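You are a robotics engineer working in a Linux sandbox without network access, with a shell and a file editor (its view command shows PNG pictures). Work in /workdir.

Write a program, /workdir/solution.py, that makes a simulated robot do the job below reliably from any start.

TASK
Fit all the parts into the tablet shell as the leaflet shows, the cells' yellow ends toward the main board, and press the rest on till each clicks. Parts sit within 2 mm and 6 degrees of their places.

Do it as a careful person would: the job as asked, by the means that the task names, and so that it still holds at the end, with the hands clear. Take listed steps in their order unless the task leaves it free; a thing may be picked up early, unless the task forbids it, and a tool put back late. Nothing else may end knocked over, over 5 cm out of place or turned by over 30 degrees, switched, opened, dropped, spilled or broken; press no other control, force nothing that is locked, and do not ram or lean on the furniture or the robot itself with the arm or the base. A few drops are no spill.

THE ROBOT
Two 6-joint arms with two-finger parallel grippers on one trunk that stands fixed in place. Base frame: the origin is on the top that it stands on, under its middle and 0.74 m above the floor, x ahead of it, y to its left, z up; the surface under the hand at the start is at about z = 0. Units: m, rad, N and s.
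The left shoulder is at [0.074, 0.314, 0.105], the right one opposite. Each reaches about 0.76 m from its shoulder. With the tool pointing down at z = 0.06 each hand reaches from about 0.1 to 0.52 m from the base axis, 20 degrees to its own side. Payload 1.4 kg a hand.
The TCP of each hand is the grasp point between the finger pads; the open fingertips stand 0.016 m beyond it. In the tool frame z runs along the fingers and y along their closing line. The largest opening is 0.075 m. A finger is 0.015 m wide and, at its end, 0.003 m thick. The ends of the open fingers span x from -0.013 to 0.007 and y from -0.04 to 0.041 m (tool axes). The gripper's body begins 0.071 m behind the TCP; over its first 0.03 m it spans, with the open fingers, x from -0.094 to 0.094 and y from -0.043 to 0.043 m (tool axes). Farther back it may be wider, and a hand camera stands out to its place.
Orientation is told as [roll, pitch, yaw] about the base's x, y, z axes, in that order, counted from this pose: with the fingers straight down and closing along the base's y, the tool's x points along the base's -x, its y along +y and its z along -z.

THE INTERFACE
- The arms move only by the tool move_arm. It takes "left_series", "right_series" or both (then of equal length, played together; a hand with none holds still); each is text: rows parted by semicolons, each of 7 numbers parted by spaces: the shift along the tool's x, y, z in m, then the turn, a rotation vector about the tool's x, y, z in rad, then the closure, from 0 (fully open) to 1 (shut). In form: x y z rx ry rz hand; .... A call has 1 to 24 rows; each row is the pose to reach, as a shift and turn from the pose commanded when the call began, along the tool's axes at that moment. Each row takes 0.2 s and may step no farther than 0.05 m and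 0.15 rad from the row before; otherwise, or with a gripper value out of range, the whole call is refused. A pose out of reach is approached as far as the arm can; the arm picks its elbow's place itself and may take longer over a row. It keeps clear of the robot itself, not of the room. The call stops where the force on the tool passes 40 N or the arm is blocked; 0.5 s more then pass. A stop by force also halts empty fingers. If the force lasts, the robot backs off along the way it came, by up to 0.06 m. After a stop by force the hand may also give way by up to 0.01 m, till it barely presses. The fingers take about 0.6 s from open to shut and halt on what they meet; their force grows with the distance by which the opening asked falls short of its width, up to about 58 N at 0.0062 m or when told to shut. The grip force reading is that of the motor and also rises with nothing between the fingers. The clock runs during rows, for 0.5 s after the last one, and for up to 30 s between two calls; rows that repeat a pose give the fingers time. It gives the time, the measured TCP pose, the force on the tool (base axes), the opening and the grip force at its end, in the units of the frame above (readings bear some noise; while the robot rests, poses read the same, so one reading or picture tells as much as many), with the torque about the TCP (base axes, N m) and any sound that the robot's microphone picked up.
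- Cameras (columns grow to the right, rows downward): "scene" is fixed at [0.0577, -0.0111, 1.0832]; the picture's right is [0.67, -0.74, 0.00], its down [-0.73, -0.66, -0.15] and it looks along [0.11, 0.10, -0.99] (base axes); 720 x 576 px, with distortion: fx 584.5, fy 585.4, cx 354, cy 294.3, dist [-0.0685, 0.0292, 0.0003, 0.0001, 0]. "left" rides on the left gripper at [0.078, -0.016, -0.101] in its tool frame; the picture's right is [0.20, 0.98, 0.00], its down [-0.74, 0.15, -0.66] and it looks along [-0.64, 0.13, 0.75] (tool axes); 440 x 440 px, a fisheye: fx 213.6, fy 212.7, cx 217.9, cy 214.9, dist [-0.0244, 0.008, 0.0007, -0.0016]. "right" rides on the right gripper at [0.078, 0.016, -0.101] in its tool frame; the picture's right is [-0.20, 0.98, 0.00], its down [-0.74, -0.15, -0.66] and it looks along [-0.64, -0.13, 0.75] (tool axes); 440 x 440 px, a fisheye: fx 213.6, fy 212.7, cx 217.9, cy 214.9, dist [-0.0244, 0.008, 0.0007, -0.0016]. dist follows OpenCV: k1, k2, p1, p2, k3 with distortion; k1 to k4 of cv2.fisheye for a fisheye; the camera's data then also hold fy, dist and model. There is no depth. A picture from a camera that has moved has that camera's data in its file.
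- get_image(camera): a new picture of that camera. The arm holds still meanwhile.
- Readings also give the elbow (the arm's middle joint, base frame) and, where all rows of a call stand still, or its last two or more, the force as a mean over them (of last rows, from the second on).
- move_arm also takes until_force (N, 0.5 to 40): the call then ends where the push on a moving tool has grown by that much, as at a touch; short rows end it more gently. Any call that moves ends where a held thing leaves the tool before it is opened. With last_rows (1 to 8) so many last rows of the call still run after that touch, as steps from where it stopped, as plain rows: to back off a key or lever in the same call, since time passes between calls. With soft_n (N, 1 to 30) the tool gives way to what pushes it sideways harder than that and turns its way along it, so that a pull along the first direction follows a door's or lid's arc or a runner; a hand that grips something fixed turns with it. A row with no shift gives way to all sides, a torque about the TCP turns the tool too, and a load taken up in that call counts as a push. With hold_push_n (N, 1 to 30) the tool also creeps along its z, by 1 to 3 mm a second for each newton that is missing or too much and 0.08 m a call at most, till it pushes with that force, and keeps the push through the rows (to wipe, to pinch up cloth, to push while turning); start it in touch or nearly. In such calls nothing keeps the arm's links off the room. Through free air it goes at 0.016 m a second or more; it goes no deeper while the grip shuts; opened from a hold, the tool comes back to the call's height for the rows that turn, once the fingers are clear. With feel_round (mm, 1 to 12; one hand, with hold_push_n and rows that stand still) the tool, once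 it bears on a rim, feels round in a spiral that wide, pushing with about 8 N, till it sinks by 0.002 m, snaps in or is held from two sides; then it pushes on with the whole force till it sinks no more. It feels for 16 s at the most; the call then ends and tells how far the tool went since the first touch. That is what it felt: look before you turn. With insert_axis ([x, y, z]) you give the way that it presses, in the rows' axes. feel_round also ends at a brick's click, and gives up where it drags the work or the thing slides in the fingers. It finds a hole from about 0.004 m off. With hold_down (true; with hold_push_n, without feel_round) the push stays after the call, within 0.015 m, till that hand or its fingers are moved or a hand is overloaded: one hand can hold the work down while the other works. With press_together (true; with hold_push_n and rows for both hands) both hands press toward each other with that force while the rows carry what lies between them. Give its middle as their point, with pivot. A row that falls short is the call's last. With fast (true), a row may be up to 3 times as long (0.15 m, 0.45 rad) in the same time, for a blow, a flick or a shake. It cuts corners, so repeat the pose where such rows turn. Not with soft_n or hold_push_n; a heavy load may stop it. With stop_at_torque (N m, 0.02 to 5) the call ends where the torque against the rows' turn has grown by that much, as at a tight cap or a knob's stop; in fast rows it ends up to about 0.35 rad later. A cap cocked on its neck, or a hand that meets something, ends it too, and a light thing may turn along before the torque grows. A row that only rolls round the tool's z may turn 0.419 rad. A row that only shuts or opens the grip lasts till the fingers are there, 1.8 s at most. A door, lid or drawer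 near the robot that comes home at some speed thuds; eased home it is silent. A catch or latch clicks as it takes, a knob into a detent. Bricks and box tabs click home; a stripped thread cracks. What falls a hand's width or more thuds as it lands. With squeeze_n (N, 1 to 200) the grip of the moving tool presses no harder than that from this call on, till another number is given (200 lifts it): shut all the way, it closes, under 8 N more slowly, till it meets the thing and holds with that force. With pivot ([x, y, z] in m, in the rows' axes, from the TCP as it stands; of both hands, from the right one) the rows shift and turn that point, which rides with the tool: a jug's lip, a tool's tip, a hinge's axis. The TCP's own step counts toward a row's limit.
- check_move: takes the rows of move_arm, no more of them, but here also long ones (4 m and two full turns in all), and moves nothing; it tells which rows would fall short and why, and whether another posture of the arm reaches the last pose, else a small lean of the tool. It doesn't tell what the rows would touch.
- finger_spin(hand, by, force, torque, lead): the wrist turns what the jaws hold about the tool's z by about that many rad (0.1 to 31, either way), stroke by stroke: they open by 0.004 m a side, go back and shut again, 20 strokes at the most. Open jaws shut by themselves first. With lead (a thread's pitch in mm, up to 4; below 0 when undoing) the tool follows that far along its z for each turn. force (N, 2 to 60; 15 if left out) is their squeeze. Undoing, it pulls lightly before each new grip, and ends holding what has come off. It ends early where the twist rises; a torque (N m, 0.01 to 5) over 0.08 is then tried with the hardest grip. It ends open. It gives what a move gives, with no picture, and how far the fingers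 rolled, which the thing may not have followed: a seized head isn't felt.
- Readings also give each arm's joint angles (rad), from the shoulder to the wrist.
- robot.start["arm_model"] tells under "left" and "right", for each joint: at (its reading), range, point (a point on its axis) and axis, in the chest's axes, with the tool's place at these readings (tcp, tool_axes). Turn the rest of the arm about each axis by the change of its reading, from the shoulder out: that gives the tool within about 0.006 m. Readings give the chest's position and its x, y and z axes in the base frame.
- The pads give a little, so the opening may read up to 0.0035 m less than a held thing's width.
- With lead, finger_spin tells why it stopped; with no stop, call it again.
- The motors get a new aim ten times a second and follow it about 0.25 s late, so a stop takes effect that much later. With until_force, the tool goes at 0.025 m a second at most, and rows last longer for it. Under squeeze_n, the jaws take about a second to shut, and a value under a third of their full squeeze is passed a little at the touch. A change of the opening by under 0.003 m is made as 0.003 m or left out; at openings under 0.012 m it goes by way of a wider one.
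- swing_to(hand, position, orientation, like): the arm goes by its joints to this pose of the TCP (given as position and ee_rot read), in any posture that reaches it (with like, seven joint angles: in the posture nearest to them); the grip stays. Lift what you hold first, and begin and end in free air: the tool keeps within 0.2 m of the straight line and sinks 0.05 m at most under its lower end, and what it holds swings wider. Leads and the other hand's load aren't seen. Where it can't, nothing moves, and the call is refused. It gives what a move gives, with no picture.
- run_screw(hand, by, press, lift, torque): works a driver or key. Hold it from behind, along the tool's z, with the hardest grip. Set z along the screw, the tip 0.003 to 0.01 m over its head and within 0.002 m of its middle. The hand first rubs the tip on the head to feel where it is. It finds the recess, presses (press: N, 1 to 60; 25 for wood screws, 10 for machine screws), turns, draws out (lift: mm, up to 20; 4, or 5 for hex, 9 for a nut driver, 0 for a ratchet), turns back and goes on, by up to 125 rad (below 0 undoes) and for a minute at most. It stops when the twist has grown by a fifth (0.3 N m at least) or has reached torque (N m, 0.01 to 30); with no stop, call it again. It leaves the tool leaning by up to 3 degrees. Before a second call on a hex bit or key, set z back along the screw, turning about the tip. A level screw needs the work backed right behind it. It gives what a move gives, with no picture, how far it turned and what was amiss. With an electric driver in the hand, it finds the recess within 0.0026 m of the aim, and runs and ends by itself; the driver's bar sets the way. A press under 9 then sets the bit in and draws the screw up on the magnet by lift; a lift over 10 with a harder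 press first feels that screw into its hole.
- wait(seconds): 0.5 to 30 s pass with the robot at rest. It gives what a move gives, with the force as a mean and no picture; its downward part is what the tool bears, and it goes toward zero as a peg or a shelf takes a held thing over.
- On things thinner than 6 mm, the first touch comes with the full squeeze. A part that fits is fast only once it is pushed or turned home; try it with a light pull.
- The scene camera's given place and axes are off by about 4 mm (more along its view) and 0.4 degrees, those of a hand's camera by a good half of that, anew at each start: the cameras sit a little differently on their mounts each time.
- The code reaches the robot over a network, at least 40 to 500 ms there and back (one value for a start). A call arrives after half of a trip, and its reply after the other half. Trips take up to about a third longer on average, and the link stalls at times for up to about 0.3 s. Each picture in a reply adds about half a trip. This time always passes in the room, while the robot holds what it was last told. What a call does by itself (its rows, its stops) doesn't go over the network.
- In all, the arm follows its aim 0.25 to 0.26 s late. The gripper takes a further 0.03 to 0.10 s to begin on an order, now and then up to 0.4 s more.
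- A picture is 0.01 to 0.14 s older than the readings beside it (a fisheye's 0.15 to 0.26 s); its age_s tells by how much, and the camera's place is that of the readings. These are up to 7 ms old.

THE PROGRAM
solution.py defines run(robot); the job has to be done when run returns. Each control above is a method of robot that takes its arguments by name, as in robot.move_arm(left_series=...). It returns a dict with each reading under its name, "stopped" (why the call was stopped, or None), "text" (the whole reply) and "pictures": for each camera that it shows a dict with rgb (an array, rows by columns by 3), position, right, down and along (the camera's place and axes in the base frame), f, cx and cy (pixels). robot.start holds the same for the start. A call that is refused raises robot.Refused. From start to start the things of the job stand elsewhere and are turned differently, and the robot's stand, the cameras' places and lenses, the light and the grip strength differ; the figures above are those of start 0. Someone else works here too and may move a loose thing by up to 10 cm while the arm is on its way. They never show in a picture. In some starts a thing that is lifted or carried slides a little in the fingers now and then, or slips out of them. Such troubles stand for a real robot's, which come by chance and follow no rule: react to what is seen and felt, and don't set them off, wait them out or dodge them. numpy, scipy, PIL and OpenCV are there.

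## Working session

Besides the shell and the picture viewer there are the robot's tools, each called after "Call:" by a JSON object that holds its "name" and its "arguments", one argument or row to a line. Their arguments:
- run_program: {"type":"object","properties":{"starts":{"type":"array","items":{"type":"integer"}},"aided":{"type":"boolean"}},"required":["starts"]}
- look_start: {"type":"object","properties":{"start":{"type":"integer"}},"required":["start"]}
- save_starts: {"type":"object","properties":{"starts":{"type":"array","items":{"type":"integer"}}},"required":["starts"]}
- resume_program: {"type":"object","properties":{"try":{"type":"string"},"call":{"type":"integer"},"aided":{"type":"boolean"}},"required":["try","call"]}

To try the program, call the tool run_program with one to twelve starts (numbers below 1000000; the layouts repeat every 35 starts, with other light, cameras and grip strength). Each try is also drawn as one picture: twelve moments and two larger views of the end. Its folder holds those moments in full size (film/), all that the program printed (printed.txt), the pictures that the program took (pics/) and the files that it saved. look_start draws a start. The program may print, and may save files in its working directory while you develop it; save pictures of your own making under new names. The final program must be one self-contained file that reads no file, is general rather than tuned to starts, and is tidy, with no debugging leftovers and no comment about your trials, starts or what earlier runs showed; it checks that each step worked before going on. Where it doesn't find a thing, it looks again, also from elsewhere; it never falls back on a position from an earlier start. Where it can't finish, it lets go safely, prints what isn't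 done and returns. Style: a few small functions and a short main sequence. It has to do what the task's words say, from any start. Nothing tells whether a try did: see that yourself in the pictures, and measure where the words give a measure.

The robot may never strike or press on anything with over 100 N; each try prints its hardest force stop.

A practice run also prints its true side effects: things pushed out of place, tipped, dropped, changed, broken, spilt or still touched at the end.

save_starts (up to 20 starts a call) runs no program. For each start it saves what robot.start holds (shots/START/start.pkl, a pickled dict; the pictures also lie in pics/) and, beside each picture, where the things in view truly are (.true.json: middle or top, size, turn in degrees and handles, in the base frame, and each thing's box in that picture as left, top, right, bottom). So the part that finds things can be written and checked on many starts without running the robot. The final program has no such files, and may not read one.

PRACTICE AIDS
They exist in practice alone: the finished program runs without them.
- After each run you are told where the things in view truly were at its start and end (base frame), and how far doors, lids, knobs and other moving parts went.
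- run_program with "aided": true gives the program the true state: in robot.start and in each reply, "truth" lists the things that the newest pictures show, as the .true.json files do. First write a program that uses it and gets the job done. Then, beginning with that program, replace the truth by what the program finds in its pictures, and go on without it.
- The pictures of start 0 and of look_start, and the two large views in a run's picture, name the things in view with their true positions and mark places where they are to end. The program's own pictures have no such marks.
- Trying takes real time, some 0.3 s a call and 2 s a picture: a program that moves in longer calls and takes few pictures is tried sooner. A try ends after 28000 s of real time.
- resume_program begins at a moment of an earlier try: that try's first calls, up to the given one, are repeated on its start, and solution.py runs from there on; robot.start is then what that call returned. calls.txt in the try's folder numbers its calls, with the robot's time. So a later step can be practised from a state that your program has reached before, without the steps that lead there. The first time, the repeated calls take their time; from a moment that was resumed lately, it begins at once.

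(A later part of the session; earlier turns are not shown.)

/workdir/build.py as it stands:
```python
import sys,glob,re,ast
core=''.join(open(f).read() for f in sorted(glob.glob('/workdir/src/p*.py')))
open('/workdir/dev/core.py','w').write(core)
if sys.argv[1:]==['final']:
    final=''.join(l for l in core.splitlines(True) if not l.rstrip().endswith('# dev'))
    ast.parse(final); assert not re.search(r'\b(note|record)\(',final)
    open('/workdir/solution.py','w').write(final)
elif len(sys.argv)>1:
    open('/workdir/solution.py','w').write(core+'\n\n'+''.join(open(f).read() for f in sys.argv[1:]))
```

```bash
cd /workdir && cat src/p5_arm.py src/p6_bench.py
```

```text
# ---------------------------------------------------------------- arms

DOWN = np.diag([-1., 1, -1, 1])
TIP = flat(0, 0, .017)
OPEN = .075
JOINTS = [0, 1, 3, 4, 5, 6]
SLOP = np.array([2.5, 2.5, 2.5, 12, 12, 12])
CRUISE = .06
SQUEEZE = 18
MARGIN = .07
UPRIGHT = np.array([0, -.15, 1.1, .7, np.pi / 2, 0])
STRETCH = np.array([0, -.5, 1, -.5, 0, 0])
LEEWAY = (.006, 0, 0), (0, .006, 0), (-.006, 0, 0), (0, -.006, 0), (0, 0, .025)


def camera_pose(picture):
    axes = np.transpose([picture['right'], picture['down'], picture['along']])
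    return frame(picture['position'], Rotation.from_matrix(axes).as_matrix())


class Linkage(Body):
    """The tool where the joint readings put it once their unknown offsets are added."""

    def __init__(self, world, model, chest):
        super().__init__(world, None, np.eye(4), [60] * 6)
        axes, points = unit(np.array(model['axis'])[JOINTS]), np.array(model['point'])[JOINTS] + chest
        self.rest, self.limits = np.array(model['at'])[JOINTS], np.array(model['range'])[JOINTS].T
        self.limits[0, 2] = max(self.limits[0, 2], .25)
        self.tcp = frame(np.add(model['tcp'], chest), Rotation.from_matrix(np.transpose(model['tool_axes'])).as_matrix()) @ TIP
        self.screws = np.zeros((6, 4, 4))
        self.screws[:, :3, :3] = np.cross(np.eye(3), axes[:, None])
        self.screws[:, :3, 3] = np.cross(points, axes)
        self.base, self.sense = points[0], np.sign(axes[0, 2])
        self.points = np.c_[points, np.ones(6)] @ inv(self.tcp).T
        self.angles, self.offsets = self.rest, np.zeros(6)

    def nudge(self, step):
        self.offsets = self.offsets + step
        self.local, self.basis = self.forward(self.angles + self.offsets)

    def forward(self, angles):
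        """Tool poses and Jacobians (tool axes) for any number of postures."""
        turn = (angles - self.rest)[..., None, None]
        links = np.eye(4) + np.sin(turn) * self.screws + (1 - np.cos(turn)) * (self.screws @ self.screws)
        pose, columns = np.broadcast_to(self.tcp, links.shape[:-3] + (4, 4)), []
        for k in reversed(range(6)):
            columns.insert(0, (inv(pose) @ self.screws[k] @ pose)[..., [0, 1, 2, 2, 0, 1], [3, 3, 3, 1, 2, 0]])
            pose = links[..., k, :, :] @ pose
        return pose, np.stack(columns, -1)

    def joint(self, angles, k):
        """Where a joint is."""
        return self.forward(np.where(np.arange(6) < k, angles + self.offsets, self.rest))[0] @ self.points[k]

    def inverse(self, goals, angles=None):
        """Joint readings that bring the fingertips to any number of poses, and what they miss them by.

        Where a joint meets its limit, the orientation gives way and not the position."""
        if angles is None:
            wrist = (goals @ [-.044, 0, -.187, 1])[..., :3] - self.base
            swing = np.arctan2(wrist[..., 1], wrist[..., 0])
            roll = (swing - np.arctan2(-goals[..., 0, 1], goals[..., 1, 1]) + np.pi) % (2 * np.pi) - np.pi
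            angles = np.stack(np.broadcast_arrays(self.sense * swing, .4, 1.6, 1.1, np.pi / 2, self.sense * roll), -1)
        low, high, weight = self.limits[0] + MARGIN, self.limits[1] - MARGIN, np.repeat([1, .03], 3)
        for _ in range(25):
            angles = np.clip(angles, low, high)
            pose, jacobian = self.forward(angles + self.offsets)
            miss, free = twist(inv(pose) @ goals), True
            for _ in range(2):
                back = np.swapaxes(jacobian * weight[:, None] * free, -1, -2)
                normal = back @ np.swapaxes(back, -1, -2) + 1e-6 * np.eye(6)
                step = np.linalg.solve(normal, back @ (miss * weight)[..., None])[..., 0]
                free = np.where(step > 0, angles < high, angles > low)[..., None, :]
            if abs(step).max() < 1e-5:
                break
            angles = angles + step / np.maximum(1, abs(step).max(-1, keepdims=True) / .4)
        return np.clip(angles, low, high), miss


class Arm:
    def __init__(self, robot, world, side, sounds):
        self.robot, self.world, self.side, self.sounds = robot, world, side, sounds
        start = robot.start
        self.links = Linkage(world, start['arm_model'][side], np.array(start['chest position']))
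        self.tool = Body(world, self.links, np.eye(4), SLOP)
        self.fingers = [Body(world, self.tool, np.eye(4), [0] * 6, finger_shape(s)) for s in (-1, 1)]
        self.barred, self.parked, self.leant = [], False, False
        self.read(start)
        self.aim, self.opening = self.links.angles, self.width
        self.lag = np.array([[-3, -12, -5, -3, -4, -4.5], [3, 10, 6, 3, 4, 4.5]]) * MM
        self.camera = Camera(world, self.tool, inv(self.reading) @ camera_pose(start['pictures'][side]), [2.5] * 3 + [5] * 3)

    def read(self, reply):
        """Take over a reply's readings; the farther the arm went, the less is known of its play."""
        links, value = self.links, lambda name: np.array(reply[f'{self.side}_{name}'])
        self.reading = frame(value('position'), Rotation.from_euler('xyz', value('ee_rot')).as_matrix()) @ DOWN @ TIP
        before, angles = links.angles, value('joint angles')[JOINTS]
        pose, jacobian = links.forward(angles)
        links.angles = angles + np.linalg.lstsq(jacobian, twist(inv(pose) @ self.reading), .01)[0] / 2
        links.nudge(0)
        keep, cov = min(.95, np.exp(-norm(links.angles - before))), self.world.cov
        cov[self.tool.slot] *= keep
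        cov[:, self.tool.slot] *= keep
        self.tool.local = untwist(keep * twist(self.tool.local))
        self.tool.loosen(np.sqrt(1 - keep ** 2) * SLOP)
        self.width, self.force = float(value('grip_width')), value('contact_force')
        for finger, side in zip(self.fingers, (-1, 1)):
            finger.put(self.tool, flat(y=side * self.width / 2), [0, .2, 0, 0, 0, 0])
        for line in re.findall('heard: (.*)', reply['text']):
            self.sounds += re.findall('snap|pop', line)

    def posture(self, goals):
        """Joint readings at which the tool truly has these poses."""
        return self.links.inverse(goals @ inv(self.tool.local))[0]

    def series(self, steps):
        closure = np.clip(1 - self.opening / OPEN, 0, 1)
        return {self.side + '_series': ';'.join(' '.join(f'{value:.6f}' for value in (*step, closure)) for step in steps)}

    def steps(self, postures):
        """The rows that lead from the present aim through these postures."""
        steps = twist(TIP @ inv(self.links.forward(self.aim)[0]) @ self.links.forward(np.array(postures))[0] @ inv(TIP))
        for before, turn in zip(steps[:, 3:], steps[1:, 3:]):
            if norm(turn - before) > np.pi:
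                turn -= 2 * np.pi * unit(turn)
        return steps

    def send(self, steps, **options):
        """Play rows, each a shift and turn of the TCP; false if the call was stopped or fell short."""
        try:
            reply = self.robot.move_arm(**self.series(steps), **options)
        except self.robot.Refused:
            note('   ! refused [refused')  # dev
            return False
        self.read(reply)
        self.leant = bool(re.search('leant on|on something outside', reply['text']))
        return not (reply['stopped'] or self.leant or 'out of reach' in reply['text'])

    def play(self, postures):
        for k in range(0, len(postures), 24):
            steps, self.aim = self.steps(postures[k:k + 24]), postures[k:k + 24][-1]
            if not self.send(steps):
                self.sync()
                return False
        return True

    def path(self, start, end, rows):
        """Postures from start to end, eased at both ends, within the size of a row."""
        while True:
            share = np.linspace(0, 1, rows + 1)[:, None]
            postures = start + (end - start) * (share - .5 * np.sin(2 * np.pi * share) / (2 * np.pi))
            poses = self.links.forward(postures)[0] @ inv(TIP)
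            steps = twist(inv(poses[:-1]) @ poses[1:])
            sizes = np.c_[norm(steps[:, :3], axis=1) / .048, norm(steps[:, 3:], axis=1) / .145, abs(np.diff(postures, axis=0)) / .16]
            excess = sizes.max()
            if excess <= 1:
                return list(postures[1:])
            rows = max(rows + 1, int(rows * excess))

    def drive(self, targets, rows=1):
        """Move through these postures; the last aim lies beyond its own by what friction holds back."""
        travel = targets[-1] - ([self.links.angles] + targets)[-2]
        way, joints = np.sign(travel) * (abs(travel) > .001), np.arange(6)
        side = (way > 0).astype(int)
        lead = np.where(way == 0, self.lag.mean(0), self.lag[side, joints])
        postures, start = [self.aim], self.links.angles
        for target in targets[:-1] + [targets[-1] + lead]:
            postures += self.path(postures[-1], target, rows)
        done, slip = self.play(postures[1:]), 0
        if done and self.links.angles[2] < .9:
            # Nearly straight, the elbow takes its own place: the aim is then where it went.
            slip = STRETCH * np.clip(self.links.angles[2] - targets[-1][2], -.15, .15)
            self.aim = self.aim + slip
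        if done and abs(self.links.angles - self.aim).max() > .035:
            note('   late', self.links.angles - self.aim)  # dev
            done = self.play([self.aim] * 3) and abs(self.links.angles - self.aim).max() < .035
            if not done:
                self.sync()
        if self.leant:
            self.barred.append(targets[-1])
            self.play(self.path(self.aim, start, 2))
        if done and self.tool.pose()[2, 3] > .002:
            left = targets[-1] + slip - self.links.angles
            gain = np.where(left * way > .8 * abs(travel), .8, .4)
            self.lag[side, joints] += gain * np.clip(left, -.006, .006) * (way != 0)
            self.lag = np.clip(self.lag, -.025, .025)
        return done

    def go(self, goal, rows=2):
        return self.drive([self.posture(goal)], rows)

    def route(self, goal):
        """Postures that rise, cross the table without swinging wide, and come down to a pose."""
        start, base = self.tool.pose(), self.links.base[:2]
        if norm(twist(inv(start) @ goal) / [.03, .03, .1, .5, .5, .5]) < 1:
            return [self.posture(goal)]
        ends = np.array([raised(pose, max(0, CRUISE - pose[2, 3])) for pose in (start, goal)])
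        first, last = self.posture(ends)
        share = np.linspace(0, 1, 2 + int(abs(last - first)[[0, 1]].max() / .35))[:, None]
        postures = first + (last - first) * share
        poses = self.links.forward(postures + self.links.offsets)[0]
        chord = poses[0, :3, 3] + (poses[-1, :3, 3] - poses[0, :3, 3]) * share
        out = poses[:, :2, 3] - base
        radius = np.minimum(norm(out, axis=1), np.maximum(.2, norm(chord[:, :2] - base, axis=1)))
        radius[1:-1] = np.maximum(radius[1:-1], .17)
        poses[:, :3, 3] = np.c_[base + unit(out) * radius[:, None], chord[:, 2]]
        return [*self.links.inverse(poses, postures)[0]] + [self.posture(goal)] * int(goal[2, 3] < CRUISE)

    def travel(self, goal):
        return self.drive(self.route(goal))

    def admits(self, goal):
        """Ask the robot whether it would bring the tool to a pose and a little around it; what it won't is avoided from then on."""
        postures = [self.aim] + self.route(goal)
        postures = np.concatenate([np.linspace(a, b, 2 + int(abs(b - a).max() / .5))[1:] for a, b in zip(postures, postures[1:])])[-19:]
        around = self.posture(np.array([flat(*shift) @ goal for shift in LEEWAY]))
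        text = self.robot.check_move(**self.series(self.steps([*postures, *around])))['text']
        if any(int(row) >= len(postures) for row in re.findall(r'(\d+) \(row', text)):
            self.barred.append(postures[-1])
            return False
        return True

    def grip(self, opening, squeeze=SQUEEZE):
        self.opening = opening
        return self.send(np.zeros((2, 6)), squeeze_n=squeeze)

    def push(self, force, by=(0, 0, 0), rows=8):
        """Press straight down with the fingertips, and shift them meanwhile."""
        axes, shares = self.tool.pose()[:3, :3], np.minimum(1, np.arange(1, rows + 1) / (rows - 3))
        return self.send(np.outer(shares, [*by @ axes, 0, 0, 0]), hold_push_n=force, insert_axis=(-axes[2]).tolist())

    def shift(self, by, shares):
        """Move the aim by these shares of a shift, wherever it lies."""
        return self.send(np.outer(shares, [*by @ self.tool.pose()[:3, :3], 0, 0, 0]))

    def ease(self):
        """Take the pressure off and come clear, away from the arm's base if the way up is blocked."""
        height, aside = self.reading[2, 3], np.zeros(2)
        for _ in range(8):
            if not self.shift((*aside, .015), (1, 2, 3)):
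                aside += .002 * unit(self.reading[:2, 3] - self.links.base[:2])
            if self.reading[2, 3] > height + .012:
                break
        self.sync()

    def rise(self, height, rows=2):
        if not self.go(raised(self.tool.pose(), height), rows):
            self.ease()

    def sync(self):
        """Command an absolute pose, so that the commanded pose is known again."""
        self.aim = self.links.angles
        pose = self.links.forward(self.aim)[0] @ inv(TIP) @ DOWN
        with contextlib.suppress(self.robot.Refused):
            self.read(self.robot.swing_to(hand=self.side, position=pose[:3, 3].tolist(),
                                          orientation=Rotation.from_matrix(pose[:3, :3]).as_euler('xyz').tolist()))

    def park(self, parked):
        """Stand the arm upright, out of the other's way, or bring it down again."""
        folded = flat(*self.links.base[:2], .14) @ flat(.2) @ DOWN
        if parked and not self.parked:
            self.parked = self.travel(folded)
            if self.parked:
                self.drive([UPRIGHT])
        elif self.parked and not parked:
            self.parked = False
            self.drive([self.posture(folded)])

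    def rest(self):
        self.read(self.robot.wait(seconds=.5))

    def view(self):
        time.sleep(.2)
        return View(self.robot.get_image(camera=self.side)['pictures'][self.side], self.camera)


# ---------------------------------------------------------------- what lies where

FOUND = .5
NEARBY, EVERYWHERE = .11, .7
FOOT = .036, .1
EYE, SIGHT = np.array([.078, 0, -.118]), np.array([(-.65, 0, .76), (-.76, 0, -.65)])


class Unfinished(Exception):
    pass


class Thing(Body):
    def __init__(self, world, name):
        super().__init__(world, None, np.eye(4), [0] * 6, SHAPES[name])
        self.name, self.found, self.seat, self.failed, self.decoys = name, False, None, [], []
        self.corners = np.concatenate([solid.corners for solid in self.solids])
        self.radius = norm(self.corners[:, :2], axis=1).max()
        self.faint = .15 if name in SHINY else .3
        self.basis = np.diag([1, 1, 1, 1, 1, name != 'motor'])

    def place(self):
        return self.pose()[:3, 3]


def headroom(points, things, margin=0):
    """How far each point can sink till it meets the table or one of the things."""
    room = points[..., 2].copy()
    for thing in things:
        pose = thing.pose()
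        near = norm(points[..., :2] - pose[:2, 3], axis=-1) < thing.radius + margin
        for solid in thing.solids if near.any() else []:
            normals = solid.normals @ pose[:3, :3].T
            gap = (points[near] - pose[:3, 3]) @ normals.T - solid.offsets - margin * (abs(normals[:, 2]) < .7)
            up = normals[:, 2] >= 0
            meets = gap / (normals[:, 2] + np.where(up, 1e-6, -1e-6))
            enter, leave = meets[:, up].max(1), meets[:, ~up].min(1)
            room[near] = np.minimum(room[near], np.where(enter <= leave, enter, np.inf))
    return room


class Bench:
    """The arms, the shell, the trays and the parts, and the ways to find and follow them."""

    def __init__(self, robot):
        self.robot, self.world, self.sounds = robot, World(), []
        self.arms = [Arm(robot, self.world, side, self.sounds) for side in ('left', 'right')]
        self.camera = Camera(self.world, None, camera_pose(robot.start['pictures']['scene']), [4, 4, 6, 7, 7, 7])
        self.shell, self.trays = Thing(self.world, 'shell'), [Thing(self.world, name) for name in STANDS]
        self.shell.local, self.parts = flat(.3, .1, 0, -np.pi / 2), []
        for tray in self.trays:
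            for name, x, y, yaw in STANDS[tray.name]:
                self.parts.append(Thing(self.world, name))
                if name not in STREWN:
                    self.parts[-1].put(tray, flat(x * MM, y * MM, .012, np.radians(yaw)), [.4, .4, .1, 2, 2, 10])

    def known(self, but=None):
        return [thing for thing in [self.shell, *self.trays, *self.parts] if thing.found and thing is not but]

    def around(self, view):
        """The known things that are near enough to count in a picture, and the fingers."""
        eye = view.camera.pose()[:3, 3]
        things = [thing for thing in self.known() if norm(thing.place()[:2] - eye[:2]) < thing.radius + 1.3 * eye[2]]
        return things + sum([arm.fingers for arm in self.arms if arm.camera is view.camera], [])

    def track(self, view, but):
        """Fit the known things, but some, to a picture; gives the shell or tray that fills most of it if that doesn't match."""
        things, saved, fits = self.around(view), self.world.save(), []
        wanted = [thing for thing in things if thing not in but and thing.parent not in but[1:]]
        for rough, stages in (1, STAGES[1:]), (1, STAGES), (3, STAGES[1:]):
            sketch = fit(self.world, view, things, wanted, rough, stages)
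            if sketch is None:
                return None
            fits.append((sketch.support(*wanted)[0], sketch, self.world.save()))
            self.world.restore(saved)
            if fits[-1][0] > .78:
                break
        _, sketch, fitted = max(fits, key=lambda found: found[0])
        share, points, stand = max([(*sketch.support(stand), stand) for stand in [self.shell, *self.trays]], key=lambda mark: mark[1])
        self.world.restore(fitted)  # dev
        record('track', view, sketch, stand.name, share, points)  # dev
        self.world.restore(saved)  # dev
        if share < .4 and points > 80:
            return stand
        self.world.restore(fitted)
        view.known = sketch

    def orient(self, view, part=None, steady=False):
        """Place a picture among the known things, searching for one that is not where it should be; false if it is needed and not found.

        The part in question counts among them only if it is steady."""
        doubtful = None if steady else part
        stand = self.track(view, [doubtful])
        if not stand:
            return True
        before = self.world.save()
        if not self.find(stand, view, stand.place(), .14):
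            below = norm(stand.place()[:2] - view.camera.pose()[:2, 3]) < stand.radius + .06
            needed = stand is self.shell and below or part and stand is part.parent
            return not needed and not self.track(view, [doubtful, stand])
        pose, moved = stand.seen_from(view.camera), self.world.save()
        self.world.restore(before)
        if not self.world.tie(stand, view.camera, pose, [3, 3, 3, 15, 15, 15]):
            note('   moved', stand.name)  # dev
            self.world.restore(moved)
        return not self.track(view, [doubtful])

    def match(self, view, thing, rough):
        """Fit one thing, with what it carries, to a picture.

        Tells how well it is seen, at how many points, and how much that counts where it wasn't known to lie."""
        things = self.around(view)
        things += [thing] * (thing not in things)
        wanted = [other for other in things if other is thing or other.parent is thing]
        sketch = fit(self.world, view, things, wanted, rough)
        share, points = sketch.support(*wanted) if sketch else (0, 0)
        (likeness, visible), weight = sketch.likeness(thing) if points else (0, 0), 1
        if points and thing in self.parts:
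            weight = min(1, .25 + visible) ** 2 * min(1, points / 20) * (sketch.novelty(thing, view.known) if view.known else 1)
        elif points:
            weight = min(1, points / 250)
        record('match', view, sketch, thing.name, share, points, likeness, weight, *thing.place()[:2] * 1e3)  # dev
        return share * likeness, points, weight

    def bareness(self, view, part):
        """Share of the known edges under a part that show in a picture all the same."""
        others = [thing for thing in self.around(view) if thing is not part]
        sketch = Sketch(view, others)
        if not sketch.trace(others):
            return 0
        sketch.compare(2, .25)
        sketch.pull(np.zeros(len(sketch.points)), .5)
        view.known = sketch
        return sketch.bareness(part)

    def look(self, arm, part, slack=None, steady=False, blind=False):
        """Follow the hand and a part in a new picture; tells how well the part is seen, below 0 if nothing fits.

        A part that matches clearly better within the slack around its place is taken to have moved;
        one whose place shows bare is lost.
        A blind look follows the hand alone."""
        view = arm.view()
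        if not self.orient(view, part, steady):
            arm.rest()
            return -1
        if blind:
            return 0
        before = self.world.save()
        score, points, _ = self.match(view, part, 0)
        best, bar = self.world.save(), score + 2 / np.sqrt(points + 40)
        for _ in range(2):
            if slack and bar < .85:
                self.world.restore(before)
                part.loosen(slack)
                other = self.match(view, part, 2)[0]
                if other > bar:
                    note('   shifted', twist(inv(before[1][self.world.bodies.index(part)]['local']) @ part.local) * 1e3)  # dev
                    score, bar, best = other, other, self.world.save()
        if slack and score < .8 and part.parent is not arm.tool:
            self.world.restore(best)
            if self.bareness(view, part) > max(.7, score + .2):
                note('   bare', score)  # dev
                self.world.restore(before)
                part.found = False
                return self.find(part, view, part.place(), .04)
            self.world.restore(before)
            other = score < .7 and self.find(part, view, part.place(), .04, max(FOUND, bar))
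            if other:
                return other
        self.world.restore(best)
        return score

    def lay(self, thing, pose, eye):
        """Suppose a thing at a level pose, slid along the line of sight till it rests on what is known."""
        thing.found = True
        if thing not in self.parts:
            thing.put(None, pose, [15, 15, .5, 3, 3, 80])
            for part in self.parts:
                part.found |= part.parent is thing
            return
        guess = pose[:3, 3].copy()
        for _ in range(2):
            height = np.percentile(self.ground(thing, pose, .8)[1], 70)
            pose = frame(guess + (eye - guess) * (height - guess[2]) / (eye[2] - guess[2]), pose[:3, :3])
        thing.put(None, pose, [6, 6, 3, 90, 90, 100])

    def ground(self, part, pose, share):
        """Points on that share of a part's underside, and the height of what is known to lie below them."""
        ticks = np.linspace(-share, share, 11)
        footprint = part.corners.max(0) * list(itertools.product(ticks, ticks, [0]))
        points = apply(pose, footprint)
        return footprint, points[:, 2] - headroom(points, self.known(part))

    def settle(self, part):
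        """Suppose a part tilted as it would come to rest on what is under it."""
        x, y, _ = part.place()
        level = flat(x, y, 0, heading(part.pose()))
        footprint, height = self.ground(part, level, 1)
        plane = optimize.linprog([1, 0, 0], -np.c_[np.ones(len(height)), footprint[:, :2]], -height, bounds=(None, None)).x
        pitch, roll = np.arcsin(np.clip(plane[1:], -.7, .7))
        part.put(None, level @ frame((0, 0, plane[0]), (roll, -pitch, 0)), [3, 3, 1.5, 50, 50, 60])

    def allowed(self, thing, place):
        """False for places off the table, on an arm's foot or the leaflet, or taken by a like part."""
        if not self.shell.found:
            return .1 < place[0] < .5
        if any((abs(place[:2] - arm.links.base[:2]) < FOOT).all() for arm in self.arms):
            return False
        x, y, _ = apply(inv(self.shell.pose()), place)
        twins = [other for other in self.known(thing) if other.name == thing.name]
        left, far = (-.58, .3 if x < -.24 else .17) if thing.name in (*STREWN, *STANDS) else (-.42, .15)
        return (-.36 < y < far and left < x < .52
                and all(norm(twin.place()[:2] - place[:2]) > .8 * twin.corners.max(0)[:2].min() for twin in twins))

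    def find(self, thing, view, centre, reach, bar=FOUND):
        """Search a picture for a thing within reach of a place; tells how well it is seen, 0 if not above the bar."""
        eye, saved, best = view.camera.pose()[:3, 3], self.world.save(), (bar, None)
        if thing in self.parts:
            pitch, span = max(eye[2] / view.focal, thing.radius / 18), np.pi / SYMMETRY.get(thing.name, 2)
            guesses = search(view, thing.solids, centre, reach, pitch, .012, heading(thing.pose()) + np.array([-span, span]))
        else:
            load = [solid.moved(part.local) for part in self.parts if part.parent is thing for solid in part.solids]
            pitch = .007 if thing is self.shell else .004
            guesses = search(view, thing.solids + load, centre, reach, pitch, 0, (-2.5, -.6))
        guesses = [pose for _, pose in guesses if abs(pose[:2, 3] - centre[:2]).max() < reach + .01 and self.allowed(thing, pose[:3, 3])]
        for pose in guesses[:6] if thing in self.parts else guesses[:2] * 3:
            self.lay(thing, pose, eye)
            score, _, weight = self.match(view, thing, 2)
            score *= weight * .75 ** sum(norm(decoy - thing.place()) < thing.radius for decoy in thing.decoys)
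            if score > best[0]:
                best = score, self.world.save()
            self.world.restore(saved)
        if best[1] and thing in self.parts:
            self.world.restore(best[1])
            self.settle(thing)
            score, _, weight = self.match(view, thing, 1)
            if score * weight > .95 * best[0]:
                best = score * weight, self.world.save()
                note('   settled', thing.pose()[2, :2] * 1e3)  # dev
        if best[1]:
            self.world.restore(best[1])
            note('found', thing.name, 'score %.2f' % best[0], thing.place() * 1e3, np.degrees(heading(thing.pose())))  # dev
        return best[0] if best[1] else 0

    def use(self, arm):
        self.arms[1 - self.arms.index(arm)].park(True)
        arm.park(False)
        return arm

    def overlook(self, spots, weights, sharp):
        """A picture that shows much of these spots, best from within a distance, and how well it shows each."""
        places = RANDOM.normal(RANDOM.choice(spots, 800, p=weights / weights.sum()), .06)
        poses = np.array([flat(x if self.shell.found else min(x, .33), y, z, yaw) @ frame(turn=(0, lean, 0)) @ DOWN for (x, y, _), z, yaw, lean
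                          in zip(places, *RANDOM.uniform((.06, -2.5, -.4), (.15, 2.5, 0), (800, 3)).T)])
        sights = (spots - poses[:, None, :3, 3]) @ poses[:, :3, :3] - EYE
        ahead, down = np.moveaxis(unit(sights) @ SIGHT.T, -1, 0)
        shown = (ahead > .68) * (down < -.22) * np.minimum(1, sharp / norm(sights, axis=-1)) ** 4
        arm, k = choose(self, poses, -3 * np.log(shown @ weights + 1e-9), 2.5)
        if arm is None:
            return self.scene(), 0
        arm.opening = OPEN
        arm.travel(poses[k])
        return arm.view(), shown[k]

    def scene(self):
        return View(self.robot.get_image(camera='scene')['pictures']['scene'], self.camera)

    def seek(self, things, place, reach):
        """Look around a place, ever farther and from other sides, till all these things are found."""
        grid = itertools.product(np.arange(0, .56, .025), np.arange(-.9, .7, .025), [.01])
        spots = np.array([spot for spot in grid if self.allowed(things[0], spot)])
        unseen, size, distance = 1, min(thing.radius for thing in things), norm(spots - place, axis=1)
        for k in range(30):
            weights = unseen * ((distance < reach + .03) / (1 + (distance / reach) ** 2) ** 3 + 1e-12)
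            view, shown = (self.scene(), 0) if k % 5 == 0 and size > .04 else self.overlook(spots, weights, .17 + 3 * size)
            eye, unseen = view.camera.pose()[:3, 3], unseen * (1 - .85 * shown)
            area = min((place, reach), (eye, 1.3 * eye[2]), key=lambda area: area[1])
            for thing in things if self.orient(view) else []:
                if not thing.found:
                    self.find(thing, view, *area, np.clip(FOUND + .05 - k / 100, .35, FOUND))
            if all(thing.found for thing in things):
                return
            reach = min(1.15 * reach, EVERYWHERE if size > .04 else 1.4 * NEARBY)
        raise Unfinished(f'the {next(thing.name for thing in things if not thing.found)} is not found')

    def survey(self):
        for arm in self.arms:
            arm.sync()
            fit(self.world, arm.view(), arm.fingers, arm.fingers)
        self.seek([self.shell], np.array([.28, -.15, 0]), .4)
        self.orient(self.scene())
        note('scene', self.shell.place() * 1e3, np.degrees(heading(self.shell.pose())))  # dev
        self.seek(self.trays + [part for part in self.parts if not part.parent], self.shell.place(), EVERYWHERE)
```

```bash
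cd /workdir && grep -A14 Traceback runs/037_start312/log.txt | tail -14 | cut -c1-200; echo; awk '$1>=144 && $1<=262' runs/037_start294/log.txt | grep -v "^            \." | cut -c1-170 | head -70
```

```text
 473  528 Traceback (most recent call last):
  File "solution.py", line 1783, in run
    try: job(LOG)
         ~~~^^^^^
  File "solution.py", line 1795, in job
    part.found=False; bench.seek([part],part.place(),NEARBY); continue
                      ~~~~~~~~~~^^^^^^^^^^^^^^^^^^^^^^^^^^^^
  File "solution.py", line 1224, in seek
    raise Unfinished(f'the {next(thing.name for thing in things if not thing.found)} is not found')
<run_path>.Unfinished: the short ribbon is not found

 473  528 END cpu 137.960220521

 144  154 RESULT spreader attempts 2 next (35, -25, 80)
 146  159    in hand [-1.64 -0.12  2.05 -2.37  2.36 -6.74] release 0.004229479086284 0.60
 148  160    miss [-0.72  0.39  0.46  1.34  6.66 -0.6 ] 0.57
 150  162    miss [-0.22  0.46 -0.13 -2.24  1.38 -2.02] 0.67
 150  162    drop [-0.22  0.44  4.1  -2.24  1.38 -2.02]
 154  164 PART spreader 0
 154  164   plan 16.6 right lean 0.00 (1, 0, np.False_) True [-3.  54.  23.9]
 161  171    miss [-0.13  0.75  0.05 -5.36  2.73  0.73] 0.97
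 163  172    miss [ 0.04  0.74  0.55 -3.04  4.62 -4.11] 0.89
 166  177    closed 0.0172 [  0.36  -2.34  -0.33 -14.3   -5.86  -6.83] plan z 0.6 [ 1.  -2.2  5.1]
 167  177    clasp [-0.92 -0.03  0.36 15.19 -0.11 -0.36]
 168  179    ! move_arm ['stopped in row 3 (right hand): the held thing left the tool; the commanded pose is now the measured one']
 170  181 PART spreader 1
 170  181   plan 15.9 right lean 0.00 (0, 0, np.False_) True [-3.  54.  23.9]
 177  185    miss [ -0.54   1.19   1.79 -11.43   1.57  -2.59] 0.97
 179  187    miss [-1.09 -0.47 -0.81  2.61 -0.1  -1.78] 0.95
 182  193    closed 0.0172 [ 0.05 -0.45 -2.2  -6.55 -2.17 -6.69] plan z 1.0 [-0.4  2.9  5.7]
 183  193    clasp [-0.81 -0.02  0.65 13.3   4.38  0.44]
 184  194    ! move_arm ['stopped in row 3 (right hand): the held thing left the tool; the commanded pose is now the measured one']
 186  196 PART spreader 2
 186  196   plan 16.8 right lean 0.00 (2, 0, np.False_) True [-3.  54.  23.9]
 193  200    miss [-0.64  1.06  1.02 -4.99  3.21 -3.09] 0.95
 195  202    miss [-2.14 -1.56 -0.75  5.25  0.33 -8.38] 0.93
 197  204    miss [-1.95 -1.89 -0.49  7.92 -4.76 -8.13] 0.95
 199  205    miss [-1.37 -2.03 -0.46 11.78 -4.5  -1.18] 0.91
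 201  207    miss [-0.24 -1.24 -1.18 -0.77 -2.42  2.12] 0.95
 204  213    closed 0.0 [ -0.35   1.78  -0.24 -17.81   4.19   0.41] plan z 0.8 [0.4 1.8 9. ]
 208  217 PART spreader 3
 208  217   plan 17.7 right lean 0.00 (4, 0, np.False_) True [-3.  54.  23.9]
 215  222    miss [  1.16   3.28   1.78 -19.51   6.58  -2.07] 0.93
 217  224    miss [ 1.52  2.35  1.95 -5.45  7.27  3.34] 0.96
 219  226    miss [-0.4   0.4   0.05 -3.05  0.49  4.32] 0.96
 221  227    miss [ 1.59  1.49 -0.14 -5.83  4.78 -3.78] 0.98
 224  233    closed 0.0172 [ -2.47   1.58  -1.67 -14.66   6.47  -8.96] plan z 0.8 [-0.6  1.1 12.9]
 225  233    clasp [ 1.25  0.02  0.3  18.9  -4.87 -1.95]
 226  235    ! move_arm ['stopped in row 3 (right hand): the held thing left the tool; the commanded pose is now the measured one']
 228  237 PART spreader 4
 228  237   plan 17.6 right lean 0.00 (3, 0, np.False_) True [-3.  54.  23.9]
 235  241    miss [ 1.2   0.87  2.14 -9.93  5.27  1.05] 0.97
 237  243    miss [ 0.49  0.2   0.49  4.62 -1.02 -1.94] 0.97
 240  248    closed 0.0172 [  0.86  -3.09  -2.98 -29.8    2.11  -7.27] plan z 0.7 [ 0.3  1.7 13.9]
 241  248    clasp [-2.14 -0.01  0.53 33.22 -6.6  -1.07]
 242  250    ! move_arm ['stopped in row 3 (right hand): the held thing left the tool; the commanded pose is now the measured one']
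 244  251 PART spreader 5
 244  251   plan 17.9 right lean 0.10 (1, 2, np.False_) True [-3.  54.  23.9]
 252  263    miss [ 0.46 -0.99  0.94  8.24  4.88  2.41] 0.98
 254  264    miss [ 0.11  0.06  0.44  1.79 -0.07 -1.44] 0.93
 257  270    closed 0.0172 [ 13.78  -7.1   -0.19 -35.19 -82.65   3.86] plan z 1.5 [-0.6  0.7 13.1]
 258  270    clasp [-14.86   0.04  -0.59  41.61  97.51  -8.01]
 259  271    ! move_arm ['stopped in row 3 (right hand): the held thing left the tool; the commanded pose is now the measured one']
 262  274 RESULT spreader failed [ 41. -28.   4.]
 262  274 PART short ribbon 0
 262  274   plan 1.3 right lean 0.00 (3, 0, np.False_) False [-40.   25.4  22.9]
```

```bash
cd /workdir && cat src/p2_shapes.py
```

```text
# ---------------------------------------------------------------- shapes (mm), as the leaflet shows them

ALU, PATCH, BLACK, DARK = (130, 130, 137, 35), (88, 88, 93, 12), (38, 38, 40, 10), (55, 54, 54, 12)
WHITE, PAPER, STEEL, MESH = (180, 183, 183, 15), (205, 203, 195, 20), (150, 148, 145, 60), (115, 112, 112, 25)
GOLD, BLUE, GREEN, YELLOW = (190, 160, 70, 40), (35, 50, 100, 20), (35, 85, 55, 18), (205, 160, 45, 20)
FILM, COPPER, ORANGE, RUBBER = (190, 110, 40, 20), (170, 85, 40, 35), (215, 105, 40, 20), (45, 44, 43, 10)
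RIM, VENT = (190, 190, 190, 60), (110, 110, 110, 50)
BOTH = -1, 1

# In the leaflet's order: the places in the shell, whose x runs to the right and y toward the main board.
SEATS = {
    'main board': [(0, 48, 19.3)],
    'charging board': [(0, -67, 18)],
    'cell': [(-40, -14, 18), (40, -14, 18)],
    'motor': [(-99, 0, 18)],
    'large camera': [(-70, 50, 18)],
    'small camera': [(70, 50, 18)],
    'speaker': [(99 * s, 48 * t, 18) for s in BOTH for t in BOTH],
    'long can': [(-24, 54, 21.9)],
    'short can': [(22, 54, 21.9)],
    'long ribbon': [(0, -13.3, 22.9)],
    'short ribbon': [(-40, 25.4, 22.9), (40, 25.4, 22.9)],
    'spreader': [(-3, 54, 23.9)],
}

# The pedestals of the two trays, with the turn (degrees) of what lies on each.
STANDS = {
    'left tray': [('cell', -42, 75, 0), ('cell', 42, 75, 0), *[('speaker', x, -15, 0) for x in (-66, -22, 22, 66)],
                  ('motor', -50, -85, 0), ('large camera', 0, -85, 0), ('small camera', 50, -85, 0)],
    'right tray': [('main board', -22, 92, 0), ('spreader', -25, 38, 0), ('long can', 5, -12, 0),
                   ('short can', -55, -12, 0), ('charging board', -48, -80.5, 180), ('short ribbon', 18, -80.5, 0),
                   ('short ribbon', 62, -80.5, 0), ('long ribbon', 66, 55, 0)],
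}
STREWN = 'main board', 'cell'
SHINY = 'motor', 'large camera', 'small camera', 'long can', 'short can'
SYMMETRY = {'motor': 40, 'large camera': 4, 'small camera': 4, 'main board': 1, 'charging board': 1, 'cell': 1}


def socket(x, y, width, length, bottom, top):
    return [box(x, y, width, length, bottom, top, BLACK), box(x, y, 9.24, 2.08, top, top + .05, GOLD)]


def fence(x, width):
    return [box(x, 5.9, width, 16, 1.36, 2.79, STEEL), box(x, 5.9, width - 4.4, 11.6, 2.79, 2.84, BLACK)]


def lens(width, bottom, top):
    return box(0, 0, width, width, bottom, top, BLACK, BLACK, width / 2)


def plate(y, width, length, top):
    """Polished steel with a bright rim; its sides mirror the ground and don't show."""
    low, high = outline(width, length) + (0, y), outline(width - 1, length - 1) + (0, y)
    return Solid(np.c_[low, [top - .8] * 4], np.c_[high, [top] * 4], STEEL, RIM, 't')


def can(width):
    return [plate(0, width, 16, 2), *[box(s * width / 4, 4 * t, 1.3, 1.3, 2, 2.02, VENT) for s in BOTH for t in BOTH]]


def ribbon(length):
    return [box(0, 0, 10, length - 13, .3, .7, FILM), *[plate(s * (length - 8) / 2, 12, 8, 2) for s in BOTH]]


SHAPES = {
    'main board': [box(0, 0, 104, 32, 0, 1.36, GREEN), *fence(-24, 30), *fence(22, 22),
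                   *[solid for x in (-40, 0, 40) for solid in socket(x, -11.58, 11.77, 5.49, 1.36, 3.78)]],
    'charging board': [box(0, 0, 44, 16, 0, 1.84, BLUE), box(0, -4.5, 8.98, 6.79, 1.84, 4.79, STEEL),
                       *[box(17.93 * s, 0, 6.22, 11.2, 1.84, 4.42, DARK) for s in BOTH],
                       *socket(0, 3.97, 11.78, 5.1, 1.84, 5)],
    'cell': [box(0, 0, 55, 66, 0, 4.87, STEEL, STEEL, edges='b'), box(0, -4.05, 53.97, 56.3, 4.87, 4.92, DARK, DARK),
             box(0, 28.16, 53.54, 8.48, 4.87, 4.97, YELLOW, YELLOW), box(0, -19.48, 53.97, 8.26, 4.87, 4.97, PAPER, PAPER)],
    'motor': [box(0, 0, 12, 12, 0, 4.55, GOLD, radius=6), box(0, 0, 4.99, 4.99, 4.55, 4.85, BLACK, radius=2.495)],
    'large camera': [box(0, 0, 15, 15, 0, 6.08, STEEL, STEEL, edges='t'), lens(11.21, 6.08, 7.59)],
    'small camera': [box(0, 0, 11, 11, 0, 5.04, STEEL, STEEL, edges='t'), lens(7.82, 5.04, 6.66)],
    'speaker': [box(0, 0, 20, 34, 0, 5.52, DARK, BLACK), box(0, 0, 14.4, 20.5, 5.52, 5.57, MESH)],
    'long can': can(30),
    'short can': can(22),
    'long ribbon': ribbon(108),
    'short ribbon': ribbon(30),
    'spreader': [box(0, 0, 80, 18, 0, 1.1, COPPER)],
}

# Where a part can be gripped: x, y, quarter turns of the hand, width, top of the gripped sides, lowest fingertip.
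HANDLES = {
    'main board': [(x, -11.6, quarter, width, 3.8, 1.4) for x in (0, -40, 40) for quarter, width in enumerate((5.5, 11.8))]
                  + [(x, 0, 0, 32, 1.3, -9) for x in (0, -21, 21)],
    'charging board': [(0, 0, 0, 16, 1.5, -9), (0, 4, 1, 11.8, 5, 1.9), (-9, 0, 0, 16, 1.5, -9), (9, 0, 0, 16, 1.5, -9)],
    'cell': [handle for s in (0, -12, 12) for handle in ((s, 0, 0, 66, 4.8, -9), (0, s, 1, 55, 4.8, -9))],
    'motor': [(0, 0, quarter, 12, 4, 0) for quarter in (0, 1)],
    'large camera': [(0, 0, quarter, 15, 5, 0) for quarter in (0, 1)],
    'small camera': [(0, 0, quarter, 11, 4.5, 0) for quarter in (0, 1)],
    'speaker': [(0, 0, 0, 34, 5.5, -9), (0, 0, 1, 20, 5.5, -9)],
    'long can': [(0, 0, 0, 16, 1.7, -9), (0, 0, 1, 30, 1.7, -9)],
    'short can': [(0, 0, 0, 16, 1.7, -9), (0, 0, 1, 22, 1.7, -9)],
    'long ribbon': [(0, y, 1, 10, .7, -9) for y in (0, -22, 22)] + [(0, 50 * s, 1, 12, 2, -9) for s in BOTH],
    'short ribbon': [(0, 0, 1, 10, .7, -9), (0, 0, 0, 30, 2, -9), (0, -11, 1, 12, 2, -9), (0, 11, 1, 12, 2, -9)],
    'spreader': [(x, 0, 0, 18, 1, -9) for x in (0, -16, 16, -31, 31)],
}
PRESS = {'main board': [(0, 0), (-44, 4), (44, 4)], 'charging board': [(-9, 0), (9, 0)],
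         'long ribbon': [(0, 0), (0, 20), (0, -20)], 'short ribbon': [(0, 0), (0, 4)], 'spreader': [(0, 0), (-16, 0), (16, 0)]}


def extent(name):
    return np.concatenate([solid.corners for solid in SHAPES[name]]).max(0)[:2] / MM


def guides(name, x, y):
    """The mark on the shell's floor under a part, and the angles at its corners."""
    half = extent(name).round(1)
    (a, b), (along, across), top = half + .35, np.minimum(7, .6 * half), 21.1 if name == 'main board' else 20
    solids = [box(x, y, *(2 * half - 2), 18, 18.05, PATCH)]
    for s, t in itertools.product(BOTH, BOTH):
        solids += [box(x + s * (a + .75 - along / 2), y + t * (b + .75), along + 1.5, 1.5, 18, top, BLACK, BLACK, edges='t'),
                   box(x + s * (a + .75), y + t * (b - across / 2), 1.5, across, 18, top, BLACK, BLACK, edges='t')]
    return solids


def shell_shape():
    solids = [box(0, 0, 275, 139, 0, 10, DARK, edges='t'), box(0, 0, 244, 164, 16, 18, ALU, radius=10, edges='')]
    for s in BOTH:
        solids += [box(120.75 * s, 0, 2.5, 144, 16, 21.6, ALU, edges='t'), box(0, 80.75 * s, 224, 2.5, 16, 21.6, ALU, edges='t')]
        solids += [box(128 * s, 45 * t, 12, 30, 10, 20, ORANGE, edges='t') for t in BOTH]
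    solids += [box(x, 48, 8, 28, 18, 19.3, ALU) for x in (-44, 0, 44)]
    return solids + [solid for name in SEATS for x, y, z in SEATS[name] if z < 20 for solid in guides(name, x, y)]


def tray_shape(stands):
    return [box(0, 0, 170, 236, 0, 5.21, WHITE, radius=6.36, edges='t'),
            *[box(x, y, *(2 * extent(name).round(1) - 6), 5.21, 12, WHITE) for name, x, y, _ in stands]]


def finger_shape(side):
    cuts = [(-5.3, 5.35, .3, 2.75, -.8), (-16.7, 5.45, .2, 5.05, -13.9), (-30.1, 5.7, 1.1, 7.5, -28.2), (-42.4, 5.9, 4.2, 28.5, -78.8)]
    rings = [np.c_[outline(x1 - x0, y1 - y0) + ((x0 + x1) / 2, side * (y0 + y1) / 2), [z] * 4] for x0, x1, y0, y1, z in cuts]
    shape = [Solid(low, high, RUBBER, RUBBER, edges) for high, low, edges in zip(rings, rings[1:], ('tv', 'v', 'v'))]
    for solid in shape:
        solid.face[:] = 0
    shape[-1].edges[:, 0] = shape[-1].edges.mean(1)
    return shape


SHAPES.update({name: tray_shape(stands) for name, stands in STANDS.items()}, shell=shell_shape())
```

```bash
cd /workdir && python3 build.py exp/main.py && df -h . | tail -1 && free -m | head -2 && cp -r src bak/src_ctx12a
```

```text
/dev/vda        252G  2.5G   79G   4% /
               total        used        free      shared  buff/cache   available
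Mem:            3984         251        3796          13         121        3733
```

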